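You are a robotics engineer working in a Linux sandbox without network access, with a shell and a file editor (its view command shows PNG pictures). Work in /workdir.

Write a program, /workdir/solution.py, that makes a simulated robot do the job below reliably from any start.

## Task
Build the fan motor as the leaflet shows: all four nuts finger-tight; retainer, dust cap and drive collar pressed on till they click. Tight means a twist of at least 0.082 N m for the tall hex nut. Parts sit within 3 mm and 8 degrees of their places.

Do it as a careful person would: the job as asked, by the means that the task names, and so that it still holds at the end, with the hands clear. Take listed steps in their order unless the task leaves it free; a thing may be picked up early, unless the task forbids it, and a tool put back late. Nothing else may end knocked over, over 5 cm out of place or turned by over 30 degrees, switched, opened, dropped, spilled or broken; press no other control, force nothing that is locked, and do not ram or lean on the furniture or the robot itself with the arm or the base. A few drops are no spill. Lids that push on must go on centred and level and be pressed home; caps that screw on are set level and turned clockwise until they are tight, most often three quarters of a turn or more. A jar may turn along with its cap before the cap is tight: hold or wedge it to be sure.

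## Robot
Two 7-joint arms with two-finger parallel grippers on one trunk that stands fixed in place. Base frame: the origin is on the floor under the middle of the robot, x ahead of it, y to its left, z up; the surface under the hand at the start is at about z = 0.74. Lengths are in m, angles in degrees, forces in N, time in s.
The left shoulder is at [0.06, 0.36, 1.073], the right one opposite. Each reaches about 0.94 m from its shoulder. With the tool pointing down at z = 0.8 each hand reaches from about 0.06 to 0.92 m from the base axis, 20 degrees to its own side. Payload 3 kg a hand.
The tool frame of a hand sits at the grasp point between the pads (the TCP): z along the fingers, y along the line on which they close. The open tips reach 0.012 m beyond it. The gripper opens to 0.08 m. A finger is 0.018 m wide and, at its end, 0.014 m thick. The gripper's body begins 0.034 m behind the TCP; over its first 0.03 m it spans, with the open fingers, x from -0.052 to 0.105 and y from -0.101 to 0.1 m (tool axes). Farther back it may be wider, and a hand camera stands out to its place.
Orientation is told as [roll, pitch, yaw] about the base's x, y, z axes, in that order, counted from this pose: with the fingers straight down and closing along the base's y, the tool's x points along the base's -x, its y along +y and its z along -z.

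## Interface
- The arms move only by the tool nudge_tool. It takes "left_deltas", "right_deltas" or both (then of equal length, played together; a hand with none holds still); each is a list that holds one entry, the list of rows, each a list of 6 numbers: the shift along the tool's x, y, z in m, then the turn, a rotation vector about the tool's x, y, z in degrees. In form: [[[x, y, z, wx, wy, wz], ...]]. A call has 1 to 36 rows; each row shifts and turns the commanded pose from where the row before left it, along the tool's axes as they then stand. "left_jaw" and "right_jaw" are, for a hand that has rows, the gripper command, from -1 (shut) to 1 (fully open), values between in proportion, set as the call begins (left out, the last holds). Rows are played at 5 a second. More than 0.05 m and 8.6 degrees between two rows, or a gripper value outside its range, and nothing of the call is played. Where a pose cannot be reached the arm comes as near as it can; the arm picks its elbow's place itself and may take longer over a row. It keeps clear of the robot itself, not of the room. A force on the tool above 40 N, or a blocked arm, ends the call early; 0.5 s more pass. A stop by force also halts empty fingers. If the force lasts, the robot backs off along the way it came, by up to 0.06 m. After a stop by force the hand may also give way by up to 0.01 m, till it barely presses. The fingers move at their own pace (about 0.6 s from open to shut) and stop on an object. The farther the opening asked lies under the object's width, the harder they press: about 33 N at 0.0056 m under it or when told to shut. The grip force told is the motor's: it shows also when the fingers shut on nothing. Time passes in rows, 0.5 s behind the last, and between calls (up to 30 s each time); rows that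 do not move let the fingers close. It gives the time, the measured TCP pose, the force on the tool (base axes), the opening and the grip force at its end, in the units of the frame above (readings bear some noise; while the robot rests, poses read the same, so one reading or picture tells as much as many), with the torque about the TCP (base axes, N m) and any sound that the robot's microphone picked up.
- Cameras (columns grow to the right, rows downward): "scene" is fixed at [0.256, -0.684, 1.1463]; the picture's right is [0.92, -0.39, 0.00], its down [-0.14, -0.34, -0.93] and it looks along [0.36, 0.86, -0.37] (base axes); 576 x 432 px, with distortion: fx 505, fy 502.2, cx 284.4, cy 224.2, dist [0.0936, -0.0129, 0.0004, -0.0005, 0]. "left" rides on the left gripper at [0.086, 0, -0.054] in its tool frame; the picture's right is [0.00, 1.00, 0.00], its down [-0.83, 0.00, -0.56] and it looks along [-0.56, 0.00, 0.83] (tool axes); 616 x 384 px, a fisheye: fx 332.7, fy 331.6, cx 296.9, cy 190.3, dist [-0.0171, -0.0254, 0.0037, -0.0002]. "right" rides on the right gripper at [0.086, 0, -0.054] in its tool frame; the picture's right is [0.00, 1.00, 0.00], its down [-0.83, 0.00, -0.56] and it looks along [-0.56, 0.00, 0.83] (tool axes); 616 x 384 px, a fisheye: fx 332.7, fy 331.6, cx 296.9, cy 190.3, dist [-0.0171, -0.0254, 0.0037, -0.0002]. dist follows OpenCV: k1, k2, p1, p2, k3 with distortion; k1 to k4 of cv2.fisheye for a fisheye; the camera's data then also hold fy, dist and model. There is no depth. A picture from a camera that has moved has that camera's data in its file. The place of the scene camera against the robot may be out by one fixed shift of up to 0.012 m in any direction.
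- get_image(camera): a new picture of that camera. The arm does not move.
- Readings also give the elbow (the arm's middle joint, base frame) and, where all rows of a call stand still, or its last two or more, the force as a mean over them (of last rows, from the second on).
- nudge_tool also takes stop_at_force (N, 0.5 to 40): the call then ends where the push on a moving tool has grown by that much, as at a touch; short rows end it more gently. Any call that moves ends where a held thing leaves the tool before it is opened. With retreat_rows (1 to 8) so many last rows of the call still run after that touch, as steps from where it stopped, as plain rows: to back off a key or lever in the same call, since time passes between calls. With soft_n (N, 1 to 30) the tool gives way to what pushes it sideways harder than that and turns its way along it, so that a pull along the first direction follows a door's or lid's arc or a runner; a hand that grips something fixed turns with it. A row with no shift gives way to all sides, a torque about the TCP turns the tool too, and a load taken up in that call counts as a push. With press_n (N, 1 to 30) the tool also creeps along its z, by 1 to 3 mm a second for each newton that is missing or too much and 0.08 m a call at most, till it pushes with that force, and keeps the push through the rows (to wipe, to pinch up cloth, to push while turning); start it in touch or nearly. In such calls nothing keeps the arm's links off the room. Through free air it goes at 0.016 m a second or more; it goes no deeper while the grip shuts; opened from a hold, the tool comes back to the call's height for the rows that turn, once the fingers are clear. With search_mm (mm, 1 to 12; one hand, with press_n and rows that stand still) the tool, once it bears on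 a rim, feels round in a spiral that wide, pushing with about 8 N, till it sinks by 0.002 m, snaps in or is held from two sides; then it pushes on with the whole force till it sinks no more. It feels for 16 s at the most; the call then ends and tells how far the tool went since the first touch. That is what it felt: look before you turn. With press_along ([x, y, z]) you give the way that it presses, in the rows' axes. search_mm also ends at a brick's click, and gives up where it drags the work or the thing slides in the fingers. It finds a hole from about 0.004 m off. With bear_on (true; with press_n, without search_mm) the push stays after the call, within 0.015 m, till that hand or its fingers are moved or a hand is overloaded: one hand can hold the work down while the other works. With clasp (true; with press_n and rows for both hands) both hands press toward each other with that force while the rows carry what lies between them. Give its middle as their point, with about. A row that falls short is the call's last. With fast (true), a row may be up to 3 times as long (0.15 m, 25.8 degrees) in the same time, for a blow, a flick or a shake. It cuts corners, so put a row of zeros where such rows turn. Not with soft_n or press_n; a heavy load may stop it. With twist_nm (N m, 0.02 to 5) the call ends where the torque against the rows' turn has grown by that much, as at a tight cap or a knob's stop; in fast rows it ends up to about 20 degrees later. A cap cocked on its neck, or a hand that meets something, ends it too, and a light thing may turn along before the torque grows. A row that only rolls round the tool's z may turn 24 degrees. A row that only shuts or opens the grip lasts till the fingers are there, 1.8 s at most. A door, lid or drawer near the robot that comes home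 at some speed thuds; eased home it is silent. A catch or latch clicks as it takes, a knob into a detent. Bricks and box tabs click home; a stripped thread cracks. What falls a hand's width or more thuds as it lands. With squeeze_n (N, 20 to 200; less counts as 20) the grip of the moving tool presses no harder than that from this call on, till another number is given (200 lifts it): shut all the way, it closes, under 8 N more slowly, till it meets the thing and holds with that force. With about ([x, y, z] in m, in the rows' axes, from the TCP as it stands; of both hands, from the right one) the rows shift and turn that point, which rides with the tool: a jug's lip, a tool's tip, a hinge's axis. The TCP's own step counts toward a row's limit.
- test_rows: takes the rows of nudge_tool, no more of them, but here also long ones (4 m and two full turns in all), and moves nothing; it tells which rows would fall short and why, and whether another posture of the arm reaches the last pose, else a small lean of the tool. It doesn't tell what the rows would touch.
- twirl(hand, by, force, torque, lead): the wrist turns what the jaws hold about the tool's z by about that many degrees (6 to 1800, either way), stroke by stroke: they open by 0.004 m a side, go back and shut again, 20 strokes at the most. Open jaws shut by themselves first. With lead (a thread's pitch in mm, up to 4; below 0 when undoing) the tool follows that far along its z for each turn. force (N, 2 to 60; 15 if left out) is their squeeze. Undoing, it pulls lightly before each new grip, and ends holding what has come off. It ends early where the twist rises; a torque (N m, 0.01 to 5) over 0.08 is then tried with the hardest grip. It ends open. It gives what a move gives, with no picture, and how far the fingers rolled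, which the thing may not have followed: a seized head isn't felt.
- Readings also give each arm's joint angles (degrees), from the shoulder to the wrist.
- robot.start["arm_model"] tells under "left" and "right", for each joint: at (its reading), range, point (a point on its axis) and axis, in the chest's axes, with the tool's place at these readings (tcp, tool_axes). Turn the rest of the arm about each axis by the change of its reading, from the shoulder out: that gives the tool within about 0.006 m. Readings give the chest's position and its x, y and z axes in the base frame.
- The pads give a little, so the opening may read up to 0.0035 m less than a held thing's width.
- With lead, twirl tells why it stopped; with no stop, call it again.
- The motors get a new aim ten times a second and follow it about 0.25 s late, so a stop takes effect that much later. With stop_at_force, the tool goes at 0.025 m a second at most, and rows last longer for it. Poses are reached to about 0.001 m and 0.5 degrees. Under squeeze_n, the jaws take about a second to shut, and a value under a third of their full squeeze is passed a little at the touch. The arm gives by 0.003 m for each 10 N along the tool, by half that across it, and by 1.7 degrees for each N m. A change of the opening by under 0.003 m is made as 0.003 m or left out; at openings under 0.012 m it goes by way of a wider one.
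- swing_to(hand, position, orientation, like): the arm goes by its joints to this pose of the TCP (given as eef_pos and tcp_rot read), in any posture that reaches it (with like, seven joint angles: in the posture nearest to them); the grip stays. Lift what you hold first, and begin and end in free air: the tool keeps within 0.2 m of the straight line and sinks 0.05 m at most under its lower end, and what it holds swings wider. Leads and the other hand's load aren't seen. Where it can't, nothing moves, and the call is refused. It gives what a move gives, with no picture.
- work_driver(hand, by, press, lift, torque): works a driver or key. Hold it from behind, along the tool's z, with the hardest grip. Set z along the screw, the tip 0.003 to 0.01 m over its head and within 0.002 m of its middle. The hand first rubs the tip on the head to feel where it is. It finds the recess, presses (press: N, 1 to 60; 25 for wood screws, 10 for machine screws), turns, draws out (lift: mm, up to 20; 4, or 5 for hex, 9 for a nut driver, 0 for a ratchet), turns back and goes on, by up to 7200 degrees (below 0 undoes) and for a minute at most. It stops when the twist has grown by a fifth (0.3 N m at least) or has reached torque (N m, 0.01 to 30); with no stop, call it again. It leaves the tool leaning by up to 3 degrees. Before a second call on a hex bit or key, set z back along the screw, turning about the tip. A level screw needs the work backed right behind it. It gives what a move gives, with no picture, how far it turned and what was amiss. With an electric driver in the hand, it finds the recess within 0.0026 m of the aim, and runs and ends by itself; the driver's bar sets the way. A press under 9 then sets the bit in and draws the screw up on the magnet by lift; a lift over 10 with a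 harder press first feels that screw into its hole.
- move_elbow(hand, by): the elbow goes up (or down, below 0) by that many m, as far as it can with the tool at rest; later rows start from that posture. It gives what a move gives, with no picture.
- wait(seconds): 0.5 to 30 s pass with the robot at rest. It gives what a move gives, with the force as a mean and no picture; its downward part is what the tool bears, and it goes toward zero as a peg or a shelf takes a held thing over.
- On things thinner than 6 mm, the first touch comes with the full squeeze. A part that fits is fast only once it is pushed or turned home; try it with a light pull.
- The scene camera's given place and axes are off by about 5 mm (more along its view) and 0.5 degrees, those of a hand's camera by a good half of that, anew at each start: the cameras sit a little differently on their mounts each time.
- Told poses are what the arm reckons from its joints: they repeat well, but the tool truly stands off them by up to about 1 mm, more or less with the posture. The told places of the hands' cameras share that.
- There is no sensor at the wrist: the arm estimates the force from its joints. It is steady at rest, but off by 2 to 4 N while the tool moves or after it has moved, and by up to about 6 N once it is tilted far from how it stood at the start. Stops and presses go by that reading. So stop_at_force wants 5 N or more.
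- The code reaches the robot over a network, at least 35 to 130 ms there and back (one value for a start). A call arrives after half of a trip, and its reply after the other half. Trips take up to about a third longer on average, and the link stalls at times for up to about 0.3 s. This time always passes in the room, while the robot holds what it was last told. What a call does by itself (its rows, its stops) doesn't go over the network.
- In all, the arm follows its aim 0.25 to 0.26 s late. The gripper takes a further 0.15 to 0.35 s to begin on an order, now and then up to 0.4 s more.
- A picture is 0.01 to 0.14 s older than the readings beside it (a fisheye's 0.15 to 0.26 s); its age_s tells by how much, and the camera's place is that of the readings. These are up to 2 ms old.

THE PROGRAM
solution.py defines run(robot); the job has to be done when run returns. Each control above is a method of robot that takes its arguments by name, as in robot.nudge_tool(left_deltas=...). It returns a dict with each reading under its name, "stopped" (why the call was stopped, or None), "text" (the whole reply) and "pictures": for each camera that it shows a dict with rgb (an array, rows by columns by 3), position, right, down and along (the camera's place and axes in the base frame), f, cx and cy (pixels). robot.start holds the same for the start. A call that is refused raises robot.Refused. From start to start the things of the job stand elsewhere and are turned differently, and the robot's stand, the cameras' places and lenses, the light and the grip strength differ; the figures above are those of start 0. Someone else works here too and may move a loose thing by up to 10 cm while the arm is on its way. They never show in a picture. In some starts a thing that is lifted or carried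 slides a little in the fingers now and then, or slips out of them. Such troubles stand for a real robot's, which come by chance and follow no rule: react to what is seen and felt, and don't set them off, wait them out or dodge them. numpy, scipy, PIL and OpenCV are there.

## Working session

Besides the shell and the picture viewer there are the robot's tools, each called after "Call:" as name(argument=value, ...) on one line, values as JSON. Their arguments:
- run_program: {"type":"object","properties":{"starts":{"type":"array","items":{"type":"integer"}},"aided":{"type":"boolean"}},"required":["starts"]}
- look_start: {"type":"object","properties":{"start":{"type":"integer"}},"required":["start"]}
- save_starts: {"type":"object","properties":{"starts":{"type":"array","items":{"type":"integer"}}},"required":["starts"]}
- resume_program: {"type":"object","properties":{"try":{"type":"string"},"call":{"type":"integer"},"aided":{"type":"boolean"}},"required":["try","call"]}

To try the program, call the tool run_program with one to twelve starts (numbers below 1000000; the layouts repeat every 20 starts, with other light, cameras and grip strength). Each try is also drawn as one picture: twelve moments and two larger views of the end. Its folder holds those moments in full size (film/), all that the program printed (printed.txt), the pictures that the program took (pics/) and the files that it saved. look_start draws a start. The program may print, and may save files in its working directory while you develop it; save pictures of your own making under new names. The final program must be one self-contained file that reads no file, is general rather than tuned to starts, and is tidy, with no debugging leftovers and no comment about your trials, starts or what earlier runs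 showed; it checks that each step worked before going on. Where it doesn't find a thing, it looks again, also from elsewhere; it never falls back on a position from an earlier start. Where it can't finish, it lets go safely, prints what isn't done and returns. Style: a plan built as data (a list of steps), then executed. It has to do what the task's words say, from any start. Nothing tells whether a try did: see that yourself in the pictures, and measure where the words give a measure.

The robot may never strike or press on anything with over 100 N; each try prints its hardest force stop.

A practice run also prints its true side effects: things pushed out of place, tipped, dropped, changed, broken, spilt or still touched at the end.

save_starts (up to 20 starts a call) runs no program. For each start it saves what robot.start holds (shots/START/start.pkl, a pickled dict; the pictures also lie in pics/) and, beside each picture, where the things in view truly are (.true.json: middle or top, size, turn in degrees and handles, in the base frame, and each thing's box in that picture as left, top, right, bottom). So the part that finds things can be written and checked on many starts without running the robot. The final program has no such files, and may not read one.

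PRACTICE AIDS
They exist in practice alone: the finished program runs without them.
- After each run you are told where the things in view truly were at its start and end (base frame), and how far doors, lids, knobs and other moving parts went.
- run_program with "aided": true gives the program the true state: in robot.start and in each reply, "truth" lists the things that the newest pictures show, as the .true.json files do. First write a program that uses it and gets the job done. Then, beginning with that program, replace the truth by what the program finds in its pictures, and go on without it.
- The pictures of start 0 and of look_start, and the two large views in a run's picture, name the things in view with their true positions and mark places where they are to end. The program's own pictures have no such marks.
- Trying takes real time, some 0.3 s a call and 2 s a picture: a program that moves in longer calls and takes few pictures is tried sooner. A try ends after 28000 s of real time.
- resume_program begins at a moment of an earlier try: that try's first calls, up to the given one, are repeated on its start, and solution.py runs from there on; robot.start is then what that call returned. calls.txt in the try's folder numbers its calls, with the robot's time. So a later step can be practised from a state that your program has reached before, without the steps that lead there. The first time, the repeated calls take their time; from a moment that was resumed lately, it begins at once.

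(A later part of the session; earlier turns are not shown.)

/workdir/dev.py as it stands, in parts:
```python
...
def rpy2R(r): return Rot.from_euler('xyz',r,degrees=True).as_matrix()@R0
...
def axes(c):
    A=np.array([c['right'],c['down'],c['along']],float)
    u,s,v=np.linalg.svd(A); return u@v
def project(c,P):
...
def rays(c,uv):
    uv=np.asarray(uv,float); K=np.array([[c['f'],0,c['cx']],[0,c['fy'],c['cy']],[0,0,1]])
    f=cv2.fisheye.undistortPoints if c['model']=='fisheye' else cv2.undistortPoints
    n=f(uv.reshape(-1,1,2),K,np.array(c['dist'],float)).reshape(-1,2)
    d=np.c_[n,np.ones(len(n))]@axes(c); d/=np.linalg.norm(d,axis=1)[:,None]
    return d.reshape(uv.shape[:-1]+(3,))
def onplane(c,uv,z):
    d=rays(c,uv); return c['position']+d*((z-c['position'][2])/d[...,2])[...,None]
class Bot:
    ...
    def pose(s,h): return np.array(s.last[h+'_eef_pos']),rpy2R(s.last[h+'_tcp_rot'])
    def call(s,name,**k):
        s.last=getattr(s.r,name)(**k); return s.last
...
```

View /workdir/v/a.png

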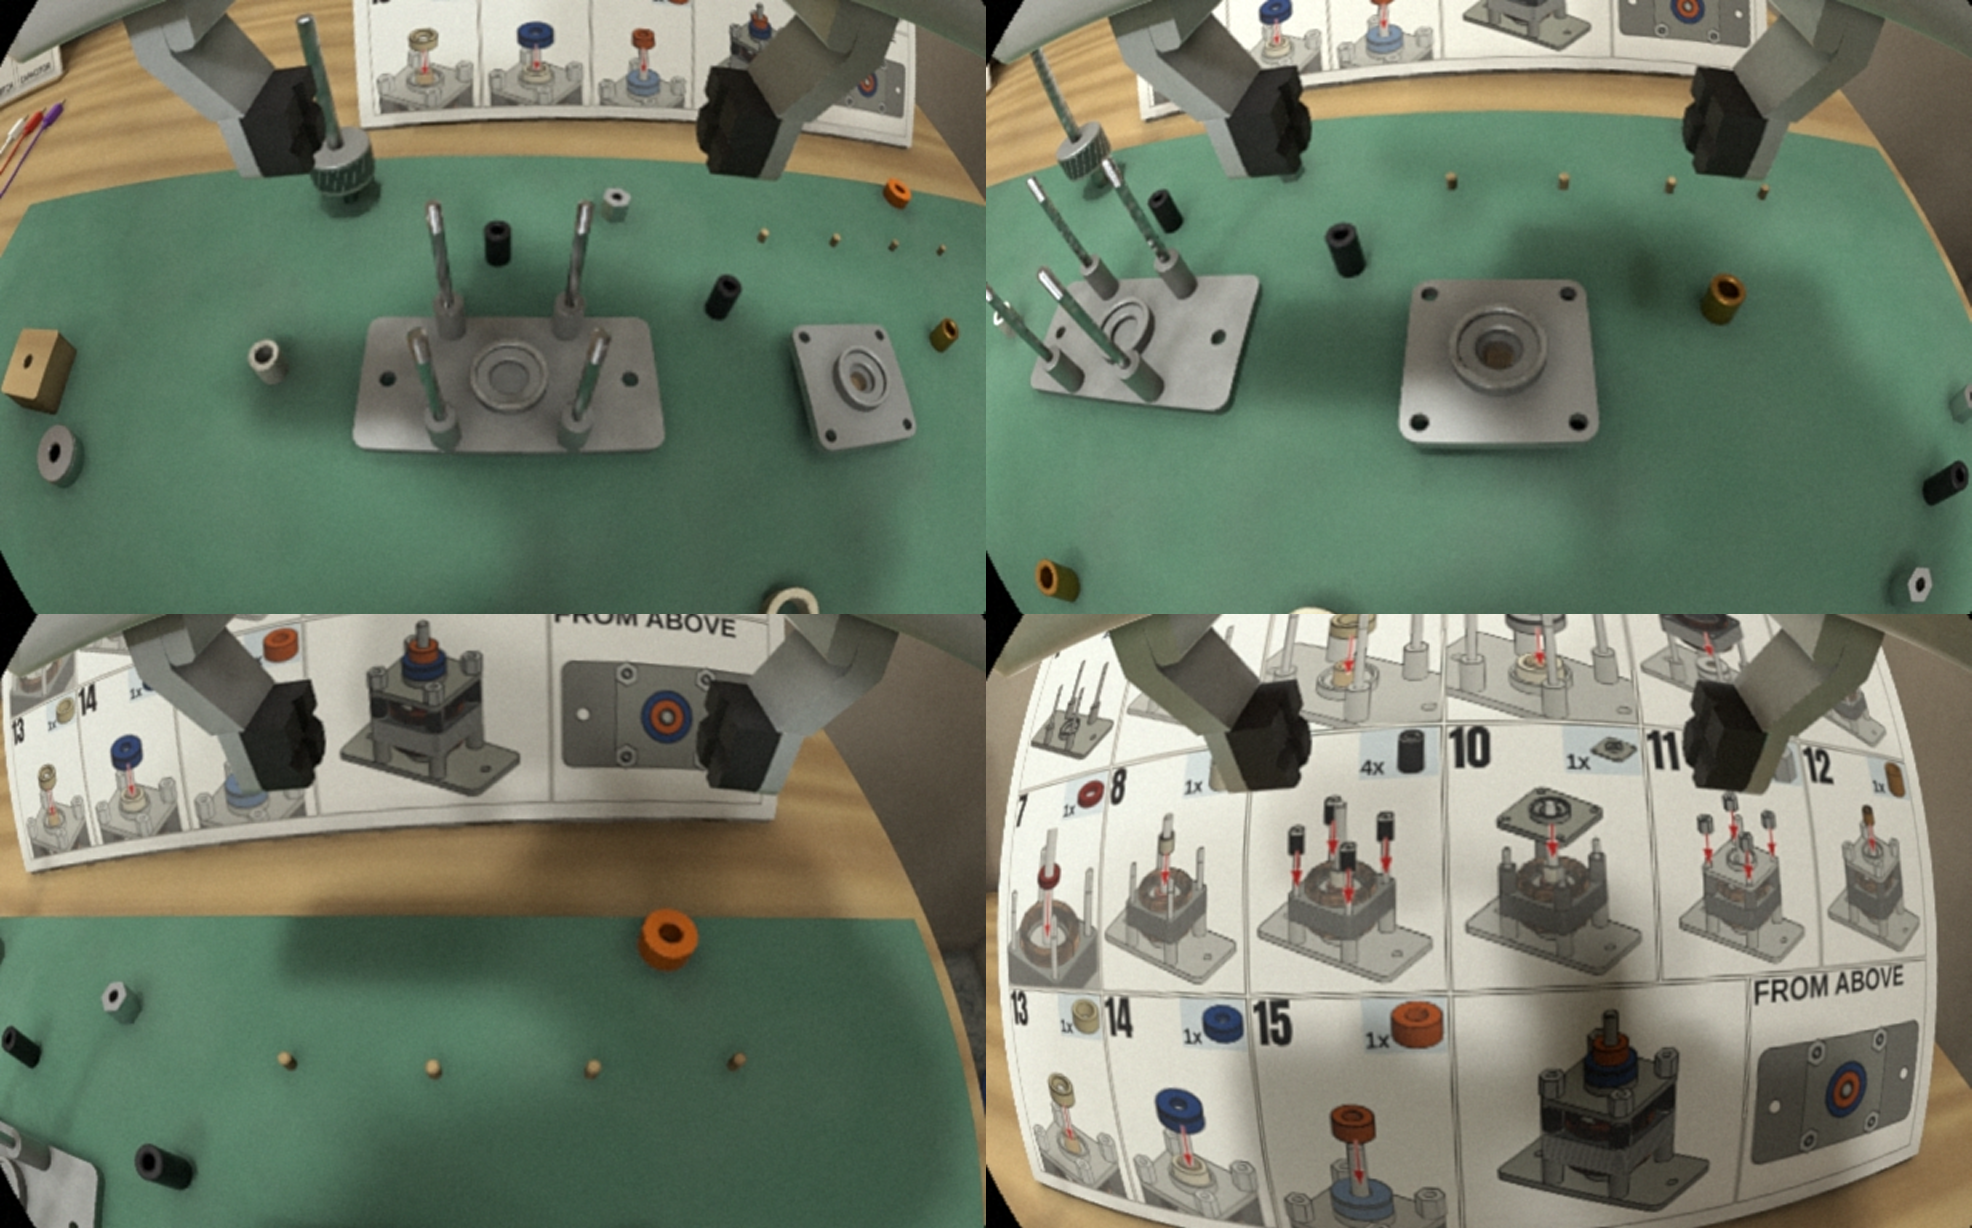

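```bash
cd /workdir; cat >> dev.py <<'EOF'
import pickle
class Rec(Bot):
    def __init__(s,robot):
        super().__init__(robot); s.shots=[]; s.log=open('log.txt','w')
    def go(s,h,p,rpy,jaw=None,step=0.04,**k):
        R=rpy2R(rpy) if np.ndim(rpy)==1 else rpy
        rows=s.rows(h,p,R,step)
        if jaw is not None: k[h+'_jaw']=jaw
        for i in range(0,len(rows),36):
            r=s.call('nudge_tool',**{h+'_deltas':[rows[i:i+36]]},**k)
        s.note(h,'want',np.round(p,4))
        return r
    def note(s,h,*a):
        r=s.last
        print(h,'t',r['t'],'at',r[h+'_eef_pos'],r[h+'_tcp_rot'],'F',r[h+'_contact_force'],'M',r[h+'_moment'],'open',r[h+'_opening'],r[h+'_finger_force'],r['stopped'],*a,[(k,v) for k,v in r.items() if not k.startswith(('left_','right_','chest')) and k not in('t','text','stopped','truth','pictures') and 'joints allow' not in k],file=s.log,flush=True)
    def shot(s,h,tag,cam=None):
        cam=cam or h
        s.r.wait(seconds=0.5)
        r=s.r.get_image(camera=cam); c=dict(r['pictures'][cam]); c['tag']=tag; c['hand']=h
        c['reply']={k:v for k,v in r.items() if k!='pictures'}; c['last']={k:v for k,v in s.last.items() if k!='pictures'}
        s.shots.append(c); pickle.dump(s.shots,open('shots.pkl','wb')); return c
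EOF
cat > solution.py <<'EOF'
import sys,os
sys.path.insert(0,'/workdir')
from dev import *
def run(robot):
    b=Rec(robot)
    b.go('left',[0.45,0.55,1.05],[0,0,0])
    h='right'
    b.go(h,[0.627,0.1,0.92],[0,0,0])
    for yaw in (-90,-45,0,45,90,135,180):
        b.go(h,[0.627,0.1,0.86],[0,0,yaw]); b.shot(h,f'base{yaw}')
    b.go(h,[0.627,0.1,0.86],[0,0,90])
    for rpy in ([0,0,0],[0,20,0],[0,-25,0],[20,0,0],[-20,0,0]):
        b.go(h,[0.627,0.1,0.87],rpy); b.shot(h,f'base{rpy}')
    b.go(h,[0.56,0.08,0.84],[0,-35,0]); b.shot(h,f'baseside')
    b.go(h,[0.627,0.1,0.88],[0,0,0])
    for jaw in (0.5,0,-0.5,-1,1):
        b.go(h,[0.627,0.1,0.88],[0,0,0],jaw=jaw); b.shot(h,f'jaw{jaw}')
    for n,p,z in (('bell',(0.627,-0.05),0.79),('bush',(0.652,-0.132),0.785),('sleeve',(0.567,-0.216),0.785),('nut',(0.533,-0.19),0.785),('ring',(0.536,0),0.78)):
        b.go(h,[*b.pose(h)[0][:2],0.87],[0,0,0]); b.go(h,[*p,0.87],[0,0,0])
        for yaw in (0,-80):
            b.go(h,[*p,z],[0,0,yaw]); b.shot(h,f'{n}{yaw}')
    b.go(h,[0.5,-0.2,1.0],[0,0,0]); b.go(h,[0.45,-0.45,1.05],[0,0,0])
    h='left'
    for n,p,z in (('washer',(0.497,0.4),0.785),('retainer',(0.585,0.312),0.785),('stator',(0.479,0.18),0.805),('cap',(0.455,0.105),0.8),('spacer',(0.642,0.199),0.82),('rotor',(0.71,0.182),0.84)):
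        b.go(h,[*b.pose(h)[0][:2],0.9],[0,0,0]); b.go(h,[*p,0.9],[0,0,0])
        for yaw in ((0,-80) if n not in('spacer','rotor') else (0,)):
            if n=='rotor': p=(0.68,0.182); z=0.86
            b.go(h,[*p,z],[0,0,yaw]); b.shot(h,f'{n}{yaw}')
EOF
```

```text
(no output)
```

Call:
run_program(starts=[0], aided=true)

```text
start 0: the program ran to its end; ended at 179 s after 142 calls; force stops 0; side effects: none; picture: runs/004_start0/film.png
truly, at the start (base frame, m): bronze bush middle [0.531, 0.106, 0.755], turned -109.0 degrees; felt ring middle [0.57, 0.469, 0.752], turned 71.0 degrees; bronze bush middle [0.652, -0.132, 0.755], turned -32.0 degrees; felt ring middle [0.536, 0.0, 0.752], turned -35.0 degrees; wound stator middle [0.479, 0.18, 0.765], turned 153.0 degrees; motor rotor middle [0.742, 0.182, 0.801], turned 45.0 degrees; thrust washer middle [0.497, 0.4, 0.757], turned -90.0 degrees; shaft spacer middle [0.642, 0.199, 0.755], turned -176.0 degrees; front end bell middle [0.627, -0.05, 0.762], turned -90.0 degrees; stud sleeve middle [0.673, 0.007, 0.757], turned -103.0 degrees; stud sleeve middle [0.428, 0.006, 0.757], turned -77.0 degrees; stud sleeve middle [0.567, -0.216, 0.757], turned 98.0 degrees; stud sleeve middle [0.702, 0.105, 0.757], turned -39.0 degrees; bush retainer middle [0.585, 0.312, 0.753], turned 135.0 degrees; tall hex nut middle [0.599, -0.249, 0.754], turned -146.0 degrees; tall hex nut middle [0.533, -0.19, 0.754], turned 160.0 degrees
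truly, at the end (base frame, m): bronze bush middle [0.531, 0.106, 0.755], turned -109.0 degrees; felt ring middle [0.57, 0.469, 0.752], turned 71.0 degrees; bronze bush middle [0.652, -0.132, 0.755], turned -32.0 degrees; felt ring middle [0.536, 0.0, 0.752], turned -35.0 degrees; wound stator middle [0.479, 0.18, 0.765], turned 153.0 degrees; motor rotor middle [0.742, 0.182, 0.801], turned 45.0 degrees; thrust washer middle [0.497, 0.4, 0.757], turned -90.0 degrees; shaft spacer middle [0.642, 0.199, 0.755], turned -176.0 degrees; front end bell middle [0.627, -0.05, 0.762], turned -90.0 degrees; stud sleeve middle [0.673, 0.007, 0.757], turned -103.0 degrees; stud sleeve middle [0.428, 0.006, 0.757], turned -77.0 degrees; stud sleeve middle [0.567, -0.216, 0.757], turned 98.0 degrees; stud sleeve middle [0.702, 0.105, 0.757], turned -39.0 degrees; bush retainer middle [0.585, 0.312, 0.753], turned 135.0 degrees; tall hex nut middle [0.599, -0.249, 0.754], turned -146.0 degrees; tall hex nut middle [0.533, -0.19, 0.754], turned 160.0 degrees
```

```bash
cd /workdir; ls runs/004_start0; cut -c1-170 runs/004_start0/log.txt | head -24; python3 -c "
from dev import *
S=pickle.load(open('runs/004_start0/shots.pkl','rb'))
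print(S[0]['reply'].keys())
np.set_printoptions(precision=4,suppress=True,linewidth=200)
for i,c in enumerate(S):
    h=c['hand']; r=c['reply'] if h+'_eef_pos' in c['reply'] else c['last']
    R=rpy2R(r[h+'_tcp_rot']); p=np.array(r[h+'_eef_pos'])
    print(i,c['tag'],R.T@(c['position']-p), R.T@c['along'],R.T@c['right'],len(c['reply'].get('truth',[])))
names={}
for c in S:
    for t in c['reply'].get('truth',[]): names[(t['name'],tuple(t['centre']))]=t
for t in names.values(): print(t['name'],t['centre'],t['size'],t['foot_top_z'])
"
```

```text
calls.txt
film
film.png
log.txt
pics
printed.txt
shots.pkl
solution.py
left t 3.0 at [0.4505, 0.549, 1.0502] [0.0, 0.0, 0.0] F [-2.7, 0.1, -1.3] M [-0.04, -0.41, -0.12] open 0.0801 0.0 None want [0.45 0.55 1.05] []
right t 5.2 at [0.6266, 0.1004, 0.9205] [-0.1, 0.0, 0.0] F [1.5, -2.5, 0.9] M [0.37, 0.17, 0.11] open 0.0801 0.1 None want [0.627 0.1   0.92 ] []
right t 8.4 at [0.627, 0.1006, 0.8593] [-0.1, 0.2, -90.1] F [2.8, -1.1, 1.7] M [0.13, 0.41, 0.02] open 0.0801 0.0 None want [0.627 0.1   0.86 ] []
right t 11.6 at [0.627, 0.0997, 0.8602] [0.0, 0.0, -44.9] F [1.3, -0.5, 0.9] M [0.19, 0.06, 0.0] open 0.0801 0.1 None want [0.627 0.1   0.86 ] []
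right t 14.7 at [0.6276, 0.0991, 0.8607] [-0.2, -0.1, 0.2] F [1.4, -1.8, -0.5] M [0.16, 0.14, 0.04] open 0.0801 0.1 None want [0.627 0.1   0.86 ] []
right t 17.9 at [0.6264, 0.1009, 0.8596] [0.1, -0.1, 45.0] F [1.3, -1.3, 0.7] M [0.02, 0.24, -0.02] open 0.0801 0.1 None want [0.627 0.1   0.86 ] []
right t 21.0 at [0.6272, 0.0996, 0.8601] [-0.1, 0.0, 89.9] F [1.8, -1.8, -0.5] M [0.14, 0.38, 0.16] open 0.0801 0.0 None want [0.627 0.1   0.86 ] []
right t 24.1 at [0.6273, 0.1, 0.8604] [0.1, -0.1, 135.3] F [0.6, -1.7, 1.3] M [0.21, 0.14, 0.13] open 0.0801 0.1 None want [0.627 0.1   0.86 ] []
right t 27.3 at [0.6267, 0.1008, 0.8594] [0.0, 0.1, 179.9] F [0.4, -1.3, 0.9] M [-0.01, 0.14, -0.12] open 0.0801 0.0 None want [0.627 0.1   0.86 ] []
right t 31.6 at [0.6272, 0.0996, 0.8594] [0.2, -0.2, 89.8] F [1.8, -1.7, 0.6] M [0.21, 0.22, 0.1] open 0.0801 0.0 None want [0.627 0.1   0.86 ] []
right t 34.7 at [0.6269, 0.1001, 0.8705] [-0.3, -0.3, -0.1] F [0.6, -0.7, 0.2] M [0.09, 0.16, 0.0] open 0.0801 0.1 None want [0.627 0.1   0.87 ] []
right t 37.3 at [0.6276, 0.0997, 0.8697] [0.1, 20.0, 0.2] F [0.9, -1.0, 0.1] M [-0.02, 0.1, 0.13] open 0.0801 0.1 None want [0.627 0.1   0.87 ] []
right t 40.5 at [0.6267, 0.0999, 0.87] [0.1, -24.7, -0.2] F [0.6, -1.7, -0.5] M [0.34, -0.01, 0.08] open 0.0801 0.0 None want [0.627 0.1   0.87 ] []
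right t 43.2 at [0.627, 0.1, 0.8708] [19.9, -0.2, 0.4] F [0.1, -1.5, 0.4] M [0.18, 0.08, 0.13] open 0.0801 0.0 None want [0.627 0.1   0.87 ] []
right t 46.2 at [0.6268, 0.0996, 0.8698] [-19.9, 0.1, -0.3] F [1.2, -1.6, 1.4] M [0.13, 0.26, 0.07] open 0.0801 0.1 None want [0.627 0.1   0.87 ] []
right t 49.5 at [0.5597, 0.0803, 0.8393] [-0.2, -35.0, 0.1] F [0.8, -1.8, 0.6] M [0.24, 0.14, -0.11] open 0.0801 0.1 None want [0.56 0.08 0.84] []
right t 52.5 at [0.6276, 0.0998, 0.8796] [0.0, 0.3, 0.3] F [0.8, -0.9, 1.6] M [0.03, 0.2, -0.09] open 0.0801 0.1 None want [0.627 0.1   0.88 ] []
right t 54.0 at [0.6267, 0.1, 0.8811] [-0.2, -0.3, -0.3] F [-0.5, 0.4, 0.4] M [-0.03, 0.05, -0.05] open 0.0598 0.0 None want [0.627 0.1   0.88 ] []
right t 56.6 at [0.6275, 0.0997, 0.8793] [0.5, 0.0, -0.3] F [-1.0, -1.8, -0.1] M [0.13, 0.14, 0.0] open 0.0399 0.0 None want [0.627 0.1   0.88 ] []
right t 59.3 at [0.6267, 0.1002, 0.8803] [0.0, 0.1, 0.2] F [2.0, -0.7, -2.0] M [-0.05, 0.38, -0.04] open 0.0199 0.1 None want [0.627 0.1   0.88 ] []
right t 62.0 at [0.6267, 0.1002, 0.8804] [0.0, 0.1, 0.2] F [1.9, -0.8, -2.0] M [-0.03, 0.38, -0.04] open 0.0 25.5 None want [0.627 0.1   0.88 ] []
right t 64.6 at [0.6271, 0.1, 0.8798] [-0.2, -0.2, -0.2] F [1.6, -0.5, 0.3] M [0.09, 0.34, 0.12] open 0.0798 0.1 None want [0.627 0.1   0.88 ] []
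right t 67.0 at [0.6277, 0.0998, 0.87] [0.0, 0.2, 0.3] F [0.5, -1.9, 2.3] M [0.16, 0.29, 0.19] open 0.0798 0.0 None want [0.6271 0.1    0.87  ] []
right t 68.4 at [0.6257, -0.0498, 0.8697] [0.2, -0.2, -0.1] F [1.5, -0.3, 0.7] M [0.0, 0.27, 0.2] open 0.0798 0.0 None want [ 0.627 -0.05   0.87 ] []
dict_keys(['stopped', 'text', 'taken', 'truth'])
0 base-90 [ 0.0871 -0.0006 -0.0548] [-0.5631  0.0019  0.8264] [ 0.0021  1.     -0.0008] 16
1 base-45 [ 0.0872  0.0005 -0.0545] [-0.5626  0.0001  0.8267] [0.0005 1.     0.0001] 16
2 base0 [ 0.0867  0.0018 -0.0543] [-0.5628 -0.0025  0.8266] [-0.0039  1.      0.0003] 16
3 base45 [ 0.0859  0.0011 -0.0547] [-0.563  -0.003   0.8265] [-0.0045  1.      0.0006] 16
4 base90 [ 0.0852  0.001  -0.0544] [-0.5634 -0.0019  0.8262] [-0.0033  1.      0.0002] 16
5 base135 [ 0.0848 -0.0002 -0.0547] [-0.5628 -0.0033  0.8267] [-0.0039  1.0001  0.0013] 16
6 base180 [ 0.0857 -0.0005 -0.0548] [-0.5612 -0.0025  0.8277] [-0.0044  1.      0.0002] 16
7 base[0, 0, 0] [ 0.0867  0.0005 -0.0544] [-0.5625  0.0025  0.8268] [ 0.0034  1.     -0.0007] 16
8 base[0, 20, 0] [ 0.0871  0.0011 -0.0544] [-0.5627 -0.      0.8266] [0.0005 1.     0.0003] 16
9 base[0, -25, 0] [ 0.0862  0.0009 -0.055 ] [-0.5617 -0.0016  0.8273] [0.0004 1.     0.0021] 16
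10 base[20, 0, 0] [ 0.0863  0.001  -0.0536] [-0.5627 -0.0007  0.8267] [-0.0019  1.     -0.0004] 16
11 base[-20, 0, 0] [ 0.0866  0.0008 -0.0543] [-0.5629  0.0033  0.8266] [ 0.0026  1.     -0.0022] 16
12 baseside [ 0.0858  0.0009 -0.0546] [-0.562  -0.0012  0.8271] [-0.0004  1.      0.0013] 16
13 jaw0.5 [ 0.0865  0.0007 -0.0542] [-0.563   0.0006  0.8265] [ 0.0002  1.     -0.0004] 16
14 jaw0 [ 0.0865  0.001  -0.0545] [-0.5635 -0.0002  0.826 ] [0.0005 1.     0.0006] 16
15 jaw-0.5 [ 0.0867  0.0009 -0.0546] [-0.562   0.0006  0.8271] [ 0.0006  1.     -0.0003] 16
16 jaw-1 [ 0.0867  0.0009 -0.0545] [-0.5618  0.0005  0.8271] [ 0.0006  1.     -0.0003] 16
17 jaw1 [ 0.0866  0.0012 -0.0542] [-0.5632  0.0009  0.8263] [ 0.0003  1.     -0.0008] 16
18 bell0 [ 0.0869  0.0007 -0.0541] [-0.5615  0.0009  0.8275] [ 0.0001  1.     -0.001 ] 16
19 bell-80 [ 0.0874 -0.0003 -0.0549] [-0.5617  0.0025  0.8273] [ 0.0039  1.0001 -0.0004] 16
20 bush0 [ 0.0867  0.0007 -0.0539] [-0.5625 -0.0004  0.8268] [-0.0001  1.      0.0003] 16
21 bush-80 [ 0.0874 -0.0006 -0.0547] [-0.5624  0.0034  0.827 ] [ 0.0054  0.9999 -0.0004] 16
22 sleeve0 [ 0.087   0.0007 -0.0537] [-0.5633  0.0007  0.8262] [ 0.0003  1.     -0.0006] 16
23 sleeve-80 [ 0.0877 -0.0005 -0.054 ] [-0.5613  0.0008  0.8277] [ 0.001   1.0001 -0.0003] 16
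24 nut0 [ 0.0867  0.0007 -0.0546] [-0.5625 -0.0002  0.8268] [0.     1.     0.0004] 16
25 nut-80 [ 0.0871 -0.     -0.0547] [-0.5617 -0.0003  0.8274] [0.0007 1.     0.001 ] 16
26 ring0 [ 0.0867  0.0008 -0.0545] [-0.5632  0.0009  0.8263] [ 0.0015  1.     -0.0001] 16
27 ring-80 [ 0.0873 -0.0002 -0.0545] [-0.5631 -0.0003  0.8264] [0.0006 1.     0.0007] 16
28 washer0 [ 0.0866 -0.0001 -0.0549] [-0.5624  0.0006  0.8269] [ 0.0003  1.     -0.0005] 16
29 washer-80 [ 0.0862 -0.0004 -0.0553] [-0.5626  0.0028  0.8267] [ 0.0028  1.     -0.0016] 16
30 retainer0 [ 0.0868  0.0002 -0.0549] [-0.5632  0.0001  0.8264] [-0.0005  1.     -0.0006] 16
31 retainer-80 [ 0.0872 -0.0008 -0.0552] [-0.5622  0.0031  0.8269] [ 0.0048  1.     -0.0005] 16
32 stator0 [ 0.087  -0.0003 -0.0551] [-0.5631  0.0006  0.8264] [ 0.001  1.    -0.   ] 16
33 stator-80 [ 0.0853 -0.0011 -0.0549] [-0.5621  0.0032  0.8271] [ 0.0044  1.0001 -0.0008] 16
34 cap0 [ 0.0868  0.0002 -0.0552] [-0.5637 -0.0009  0.8259] [-0.0009  1.      0.0004] 16
35 cap-80 [ 0.0865 -0.0004 -0.0554] [-0.5617  0.0023  0.8273] [0.0047 1.0001 0.0004] 16
36 spacer0 [ 0.0865  0.0004 -0.0546] [-0.563  -0.0004  0.8265] [0.0005 1.     0.0009] 16
37 rotor0 [ 0.0864  0.0008 -0.0546] [-0.5617 -0.0003  0.8273] [0.0001 1.     0.0004] 16
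bronze bush [0.531, 0.106, 0.755] [0.014, 0.014, 0.014] [0.748, 0.762]
felt ring [0.57, 0.469, 0.752] [0.023, 0.023, 0.009] [0.748, 0.757]
bronze bush [0.652, -0.132, 0.755] [0.014, 0.014, 0.014] [0.748, 0.762]
felt ring [0.536, 0.0, 0.752] [0.023, 0.023, 0.009] [0.748, 0.757]
wound stator [0.479, 0.18, 0.765] [0.058, 0.058, 0.034] [0.748, 0.782]
motor rotor [0.742, 0.182, 0.801] [0.033, 0.033, 0.107] [0.748, 0.855]
thrust washer [0.497, 0.4, 0.757] [0.019, 0.019, 0.004] [0.755, 0.759]
shaft spacer [0.642, 0.199, 0.755] [0.014, 0.014, 0.014] [0.748, 0.761]
front end bell [0.627, -0.05, 0.762] [0.058, 0.058, 0.012] [0.756, 0.767]
stud sleeve [0.673, 0.007, 0.757] [0.012, 0.012, 0.019] [0.748, 0.767]
stud sleeve [0.428, 0.006, 0.757] [0.012, 0.012, 0.019] [0.748, 0.767]
stud sleeve [0.567, -0.216, 0.757] [0.012, 0.012, 0.019] [0.748, 0.767]
stud sleeve [0.702, 0.105, 0.757] [0.012, 0.012, 0.019] [0.748, 0.767]
bush retainer [0.585, 0.312, 0.753] [0.03, 0.03, 0.01] [0.748, 0.758]
tall hex nut [0.599, -0.249, 0.754] [0.012, 0.014, 0.012] [0.748, 0.76]
tall hex nut [0.533, -0.19, 0.754] [0.012, 0.014, 0.012] [0.748, 0.76]
```

```bash
cd /workdir; cat >> dev.py <<'EOF'
def sheet(ims,cols,path,scale=1,labels=None):
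    ims=[cv2.resize(np.ascontiguousarray(x),None,fx=scale,fy=scale,interpolation=cv2.INTER_CUBIC if scale>=1 else cv2.INTER_AREA) for x in ims]
    H=max(x.shape[0] for x in ims); W=max(x.shape[1] for x in ims)
    rows=(len(ims)+cols-1)//cols; out=np.zeros((H*rows,W*cols,3),np.uint8)
    for i,x in enumerate(ims):
        if labels: cv2.putText(x,str(labels[i]),(3,13),cv2.FONT_HERSHEY_SIMPLEX,0.45,(255,255,0),1)
        out[i//cols*H:i//cols*H+x.shape[0],i%cols*W:i%cols*W+x.shape[1]]=x
    cv2.imwrite(path,out[:,:,::-1])
def crop(c,P,r):
    u,v=project(c,P); return cv2.getRectSubPix(np.ascontiguousarray(c['rgb']),(2*r,2*r),(float(u),float(v)))
EOF
python3 -c "
from dev import *
S=pickle.load(open('runs/004_start0/shots.pkl','rb'))
P={'bell':(0.627,-0.05,.762),'bush':(0.652,-0.132,.755),'sleeve':(0.567,-0.216,.757),'nut':(0.533,-0.19,.754),'ring':(0.536,0,.752),'washer':(0.497,0.4,.757),'retainer':(0.585,0.312,.753),'stator':(0.479,0.18,.765),'cap':(0.455,0.105,.753),'spacer':(0.642,0.199,.755),'rotor':(0.742,0.182,.8)}
ims=[];L=[]
for c in S[18:]:
    n=c['tag'].rstrip('-0123456789'); r=120 if n in('bell','stator','rotor') else 60
    ims.append(cv2.resize(crop(c,P[n],r)[::-1,::-1],(360,360),interpolation=cv2.INTER_CUBIC)); L.append(c['tag'])
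sheet(ims,5,'v/a.png',1,L)
sheet([S[i]['rgb'][::-1,::-1] for i in (2,3,12,14,15,16)],3,'v/b.png',1)
"
```

```text
(no output)
```

View /workdir/v/a.png

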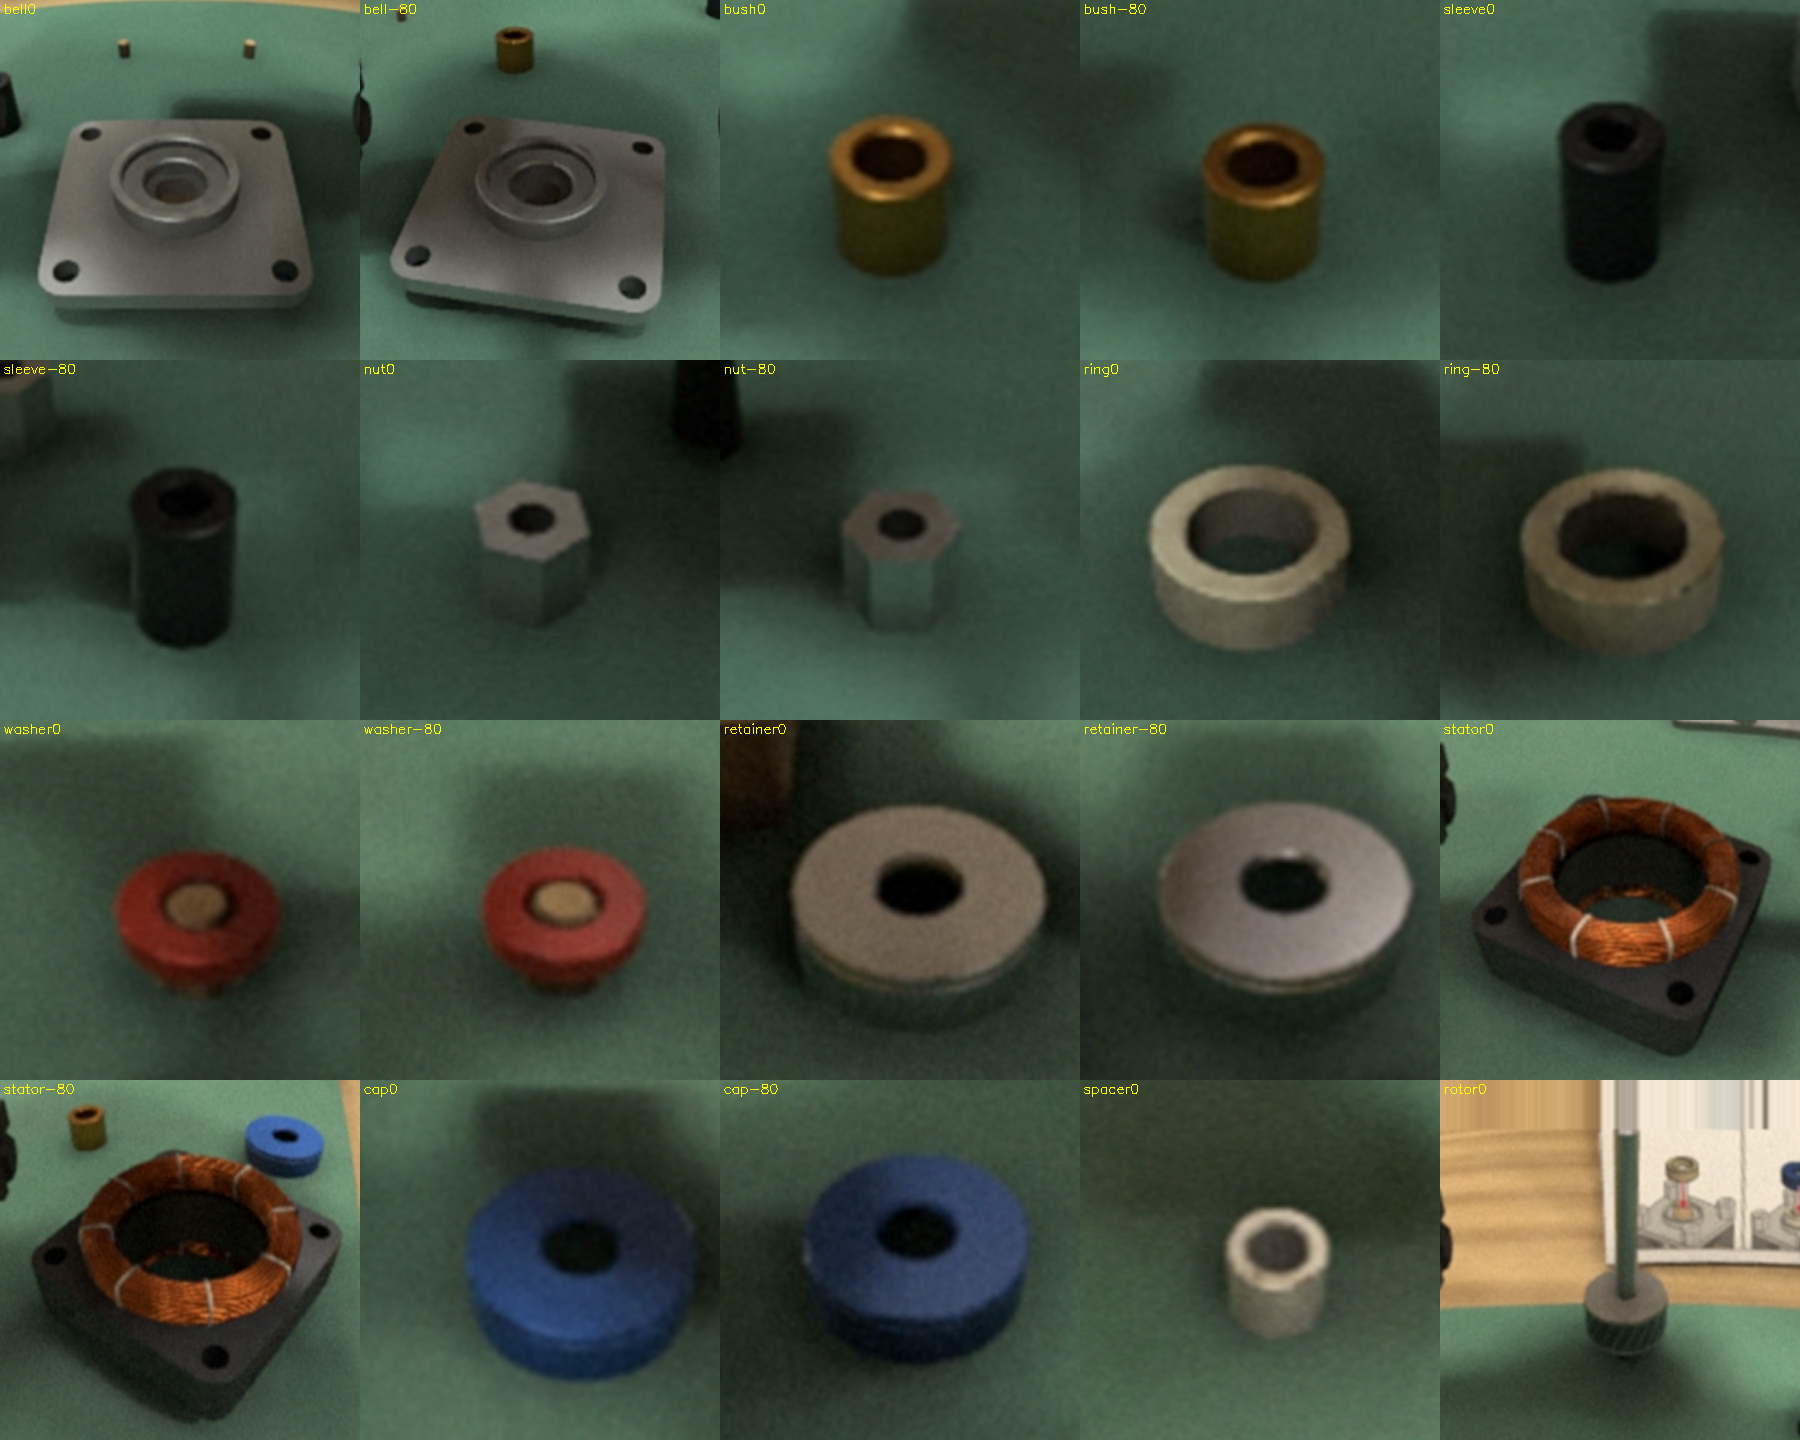

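View /workdir/v/b.png

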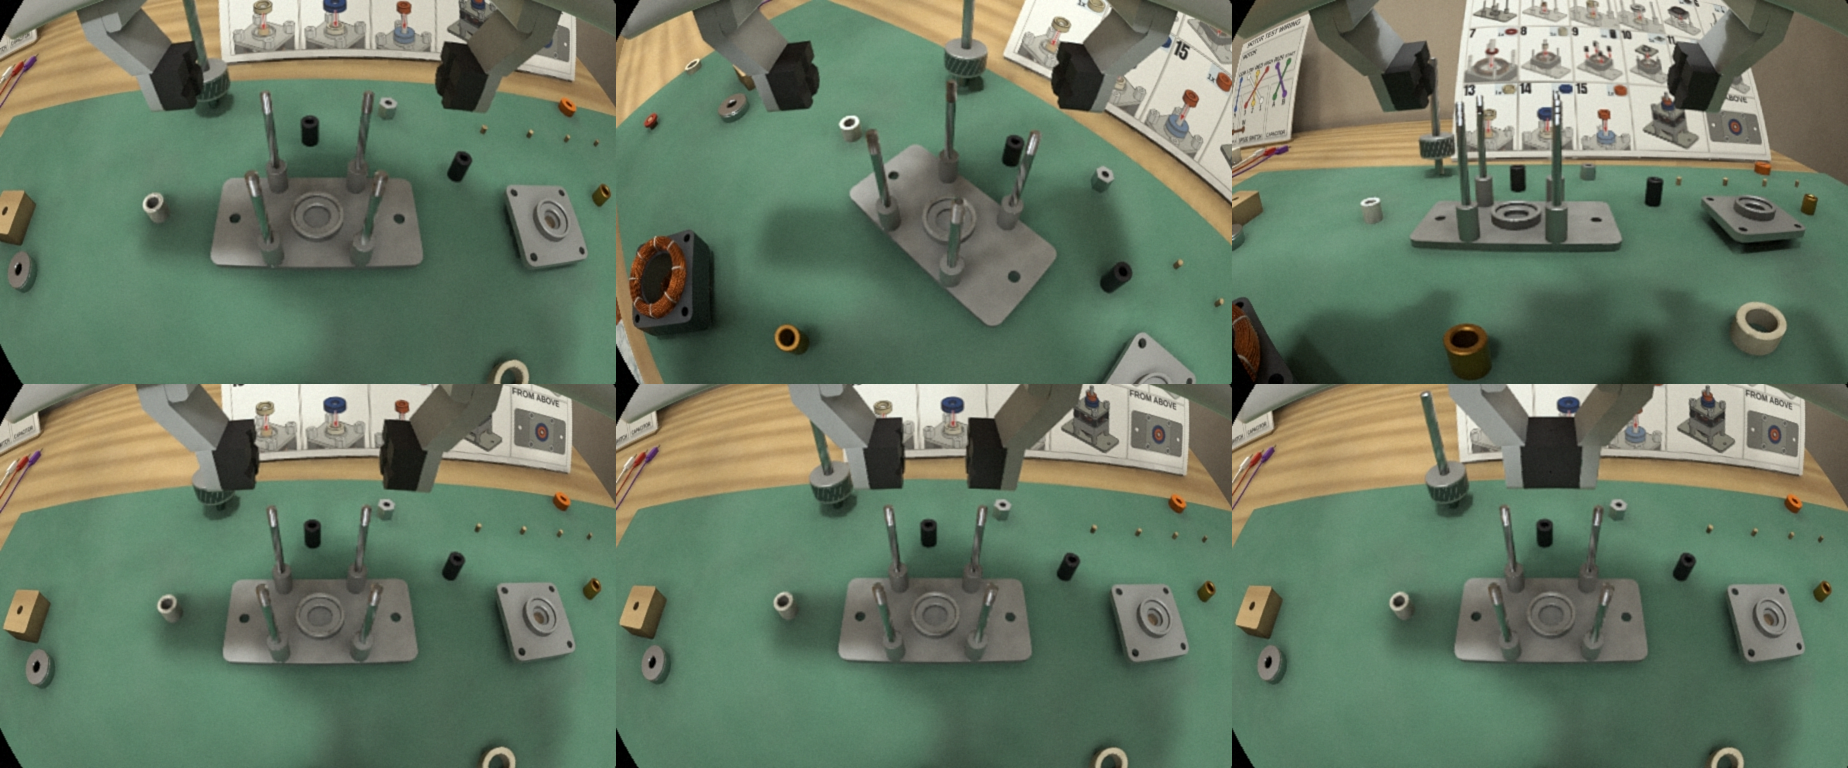

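```bash
cd /workdir; cat > fit.py <<'EOF'
from dev import *
from scipy.optimize import least_squares
from scipy.ndimage import map_coordinates
MM=1e-3
def circle(r,n=32,x=0,y=0):
    a=np.arange(n)*2*np.pi/n; return np.c_[x+r*np.cos(a),y+r*np.sin(a)]
def slab(a,b,r):
    t=np.linspace(0,np.pi/2,5); out=[]
    for k,(sx,sy) in enumerate(((1,1),(-1,1),(-1,-1),(1,-1))):
        out.append(np.c_[sx*(a-r)+r*np.cos(t+k*np.pi/2),sy*(b-r)+r*np.sin(t+k*np.pi/2)])
    return np.vstack(out)
class Prism:
    def __init__(s,out,z0,z1,holes=(),show='tbsh'):
        s.out=np.array(out,float);s.z0=z0;s.z1=z1;s.holes=holes;s.show=show
def tube(r,z0,z1,ri=0,x=0,y=0,show='tbsh'):
    return Prism(circle(r,48,x,y),z0,z1,[(x,y,ri)] if ri else [],show)
def hidden(P,eye,prisms,eps=0.15):
    D=eye-P; hid=np.zeros(len(P),bool)
    for q in prisms:
        dz=np.where(abs(D[:,2])<1e-9,1e-9,D[:,2])
        ta=(q.z0+eps-P[:,2])/dz; tb=(q.z1-eps-P[:,2])/dz
        t0=np.maximum(np.minimum(ta,tb),0); t1=np.minimum(np.maximum(ta,tb),1)
        e=np.roll(q.out,-1,0)-q.out; n=np.c_[e[:,1],-e[:,0]]; n/=np.linalg.norm(n,axis=1)[:,None]
        num=((n*q.out).sum(1)-eps)-P[:,:2]@n.T; den=D[:,:2]@n.T; den[abs(den)<1e-9]=1e-9
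        t=num/den
        t0=np.maximum(t0,np.where(den<0,t,-9).max(1)); t1=np.minimum(t1,np.where(den>0,t,9).min(1))
        hit=t1>t0
        for x,y,r in q.holes:
            a=P[:,:2]+D[:,:2]*t0[:,None]-(x,y); b=P[:,:2]+D[:,:2]*t1[:,None]-(x,y)
            hit&=~((np.hypot(*a.T)<r+eps)&(np.hypot(*b.T)<r+eps))
        hid|=hit
    return hid
def edges(prisms,eye):
    P=[];T=[]
    for q in prisms:
        def loop(o,z):
            e=np.roll(o,-1,0)-o
            if len(o)<32:
                k=12 if len(o)>6 else 6
                idx=range(len(o)) if len(o)<=6 else range(4,20,5)
                pts=np.vstack([o[i]+e[i]*((np.arange(k)+.5)/k)[:,None] for i in idx]); tt=np.vstack([np.tile(e[i],(k,1)) for i in idx])
                if len(o)==20:
                    j=[i for i in range(20) if i%5 in(1,2,3)]; pts=np.vstack([pts,o[j]]); tt=np.vstack([tt,(np.roll(o,-1,0)-np.roll(o,1,0))[j]])
            else: pts=o; tt=np.roll(o,-1,0)-np.roll(o,1,0)
            P.append(np.c_[pts,np.full(len(pts),z)]); T.append(np.c_[tt,np.zeros(len(pts))])
        if 't' in q.show: loop(q.out,q.z1)
        if 'b' in q.show: loop(q.out,q.z0)
        for x,y,r in q.holes:
            if 'h' in q.show: loop(circle(r,32,x,y),q.z1)
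            if 'l' in q.show: loop(circle(r,32,x,y),q.z0)
        if 's' in q.show:
            c=q.out.mean(0); d=c-eye[:2]; w=q.out-eye[:2]
            a=np.arctan2(d[0]*w[:,1]-d[1]*w[:,0],w@d)
            for i in (a.argmin(),a.argmax()):
                z=q.z0+(q.z1-q.z0)*(np.arange(10)+.5)/10
                P.append(np.c_[np.tile(q.out[i],(10,1)),z]); T.append(np.tile([0,0,1.],(10,1)))
    P=np.vstack(P);T=np.vstack(T); return P,T/np.linalg.norm(T,axis=1)[:,None]
def prep(c):
    if 'sm' not in c: c['sm']=cv2.GaussianBlur(np.sqrt(c['rgb'].astype(np.float32)+8),(0,0),0.7)
    return c['sm']
def snap(c,uv,n,reach):
    im=prep(c); s=np.arange(-reach-.5,reach+.51,0.25)
    t=np.c_[-n[:,1],n[:,0]]; prof=0
    for k in (-1,0,1):
        g=(uv[:,None]+s[None,:,None]*n[:,None]+k*t[:,None]).astype(np.float32)
        prof=prof+cv2.remap(im,g[...,0],g[...,1],cv2.INTER_LINEAR)/3
    G=np.linalg.norm(prof[:,4:]-prof[:,:-4],axis=2); s=s[2:-2]
    pk=np.zeros_like(G); pk[:,1:-1]=G[:,1:-1]*((G[:,1:-1]>=G[:,2:])&(G[:,1:-1]>=G[:,:-2]))
    i=(pk*np.exp(-.5*(s/(.7*reach))**2)).argmax(1); r=np.arange(len(i)); g=pk[r,i]
    i=np.clip(i,1,len(s)-2); a,b,cc=G[r,i-1],G[r,i],G[r,i+1]
    off=s[i]+.25*np.clip(.5*(a-cc)/np.minimum(a-2*b+cc,-1e-6),-1,1)
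    ok=(uv[:,0]>4)&(uv[:,0]<im.shape[1]-5)&(uv[:,1]>4)&(uv[:,1]<im.shape[0]-5)
    return off,g*ok
def fit(scene,x0,free,reaches=(6,4,3,2,1.5),prior=None,verbose=True):
    """scene(x)->list of (cam, prisms(mm), R, p)"""
    x=dict(x0)
    def curves(x,eyes=None):
        out=[]
        for j,(c,pr,R,p) in enumerate(scene(x)):
            eye=R.T@(c['position']-p)/MM if eyes is None else eyes[j]
            P,T=edges(pr,eye); out.append((c,pr,R,p,eye,P,T))
        return out
    for reach in reaches:
        obs=[]
        for c,pr,R,p,eye,P,T in curves(x):
            vis=~hidden(P,eye,pr); uv=project(c,P[vis]*MM@R.T+p); t=project(c,(P[vis]+.1*T[vis])*MM@R.T+p)-uv
            n=np.c_[-t[:,1],t[:,0]]; n/=np.linalg.norm(n,axis=1)[:,None]+1e-12
            off,g=snap(c,uv,n,reach); obs.append((eye,vis,uv+n*off[:,None],n,np.sqrt(np.clip((g-.1)/.4,0,1))))
        def res(v,split=False):
            y=dict(x); y.update(zip(free,v))
            r=[((project(c,P[o[1]]*MM@R.T+p)-o[2])*o[3]).sum(1)*o[4] for (c,pr,R,p,eye,P,T),o in zip(curves(y,[o[0] for o in obs]),obs)]
            if split: return r
            return np.concatenate(r+[[(y[k]-x0[k])/(prior or {}).get(k,20) for k in free]])
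        v=np.array([x[k] for k in free],float)
        for it in range(2):
            r=res(v); J=np.stack([(res(v+1e-3*e)-r)/1e-3 for e in np.eye(len(v))],1); d=np.zeros(len(v))
            for k in range(8):
                w=1/(1+((r+J@d)/(reach/4))**2); w[-len(v):]=1
                d=-np.linalg.solve((J.T*w)@J,(J.T*w)@r)
            v=v+d
        x.update(zip(free,v))
    if verbose: print('med',[round(float(np.median(abs(r[r!=0]))),2) for r in res(v,True)]); print({k:round(float(x[k]),2) for k in free})
    return x
def overlay(c,pr,R,p,r=None,scale=4):
    eye=R.T@(c['position']-p)/MM; P,T=edges(pr,eye); uv=project(c,P[~hidden(P,eye,pr)]*MM@R.T+p)
    m=(uv.min(0)+uv.max(0))/2; r=r or int((uv.max(0)-uv.min(0)).max()/2+8); m=np.round(m)
    im=cv2.getRectSubPix(np.ascontiguousarray(c['rgb']),(2*r+1,2*r+1),(float(m[0]),float(m[1])))
    im=(255*(im/255.)**.7).astype(np.uint8)
    im=cv2.resize(im,None,fx=scale,fy=scale,interpolation=cv2.INTER_CUBIC)
    for u in ((uv-m+r+.5)*scale-.5): cv2.circle(im,(int(round(u[0])),int(round(u[1]))),1,(255,0,255),-1)
    return im[::-1,::-1]
def remount(c,x,pre=''):
    A=axes(c); d=dict(c); prep(c); d['sm']=c['sm']
    d['position']=c['position']+A.T@np.array([x[pre+'cx'],x[pre+'cy'],x[pre+'cz']])*MM
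    B=Rot.from_rotvec(np.radians([x[pre+'ax'],x[pre+'ay'],x[pre+'az']])).as_matrix()@A
    d['right'],d['down'],d['along']=B; return d
def Rz(a): return Rot.from_euler('z',a,degrees=True).as_matrix()
EOF
cat > m1.py <<'EOF'
from fit import *
S=pickle.load(open('runs/004_start0/shots.pkl','rb'))
def tri(obs):
    A=0;b=0
    for i,u,v in obs:
        d=rays(S[i],[615-u,383-v]); M=np.eye(3)-np.outer(d,d); A=A+M;b=b+M@S[i]['position']
    return np.linalg.solve(A,b)
print(tri([(2,235,218),(3,277,175),(12,208,218)]),tri([(2,399,218),(3,398,277),(12,364,219)]))
print(tri([(2,251,173),(3,256,131),(12,228,98)]),tri([(2,381,173),(3,341,201),(12,325,92)]),tri([(2,266,93),(3,335,82)]))
print(onplane(S[2],615*np.array([1,0])+383*np.array([0,1])-np.array([[220,178],[414,178],[209,265],[425,265]]),0.752))
EOF
python3 m1.py
```

```text
[0.63579362 0.1482258  0.75005309] [0.63571901 0.05268462 0.75025554]
[0.61241179 0.12343864 0.82332288] [0.61102031 0.07762277 0.82502356] [0.65980751 0.12400886 0.82103511]
[[0.66321046 0.16202064 0.752     ]
 [0.6634942  0.0395403  0.752     ]
 [0.60437869 0.15921614 0.752     ]
 [0.60457309 0.04220583 0.752     ]]
```

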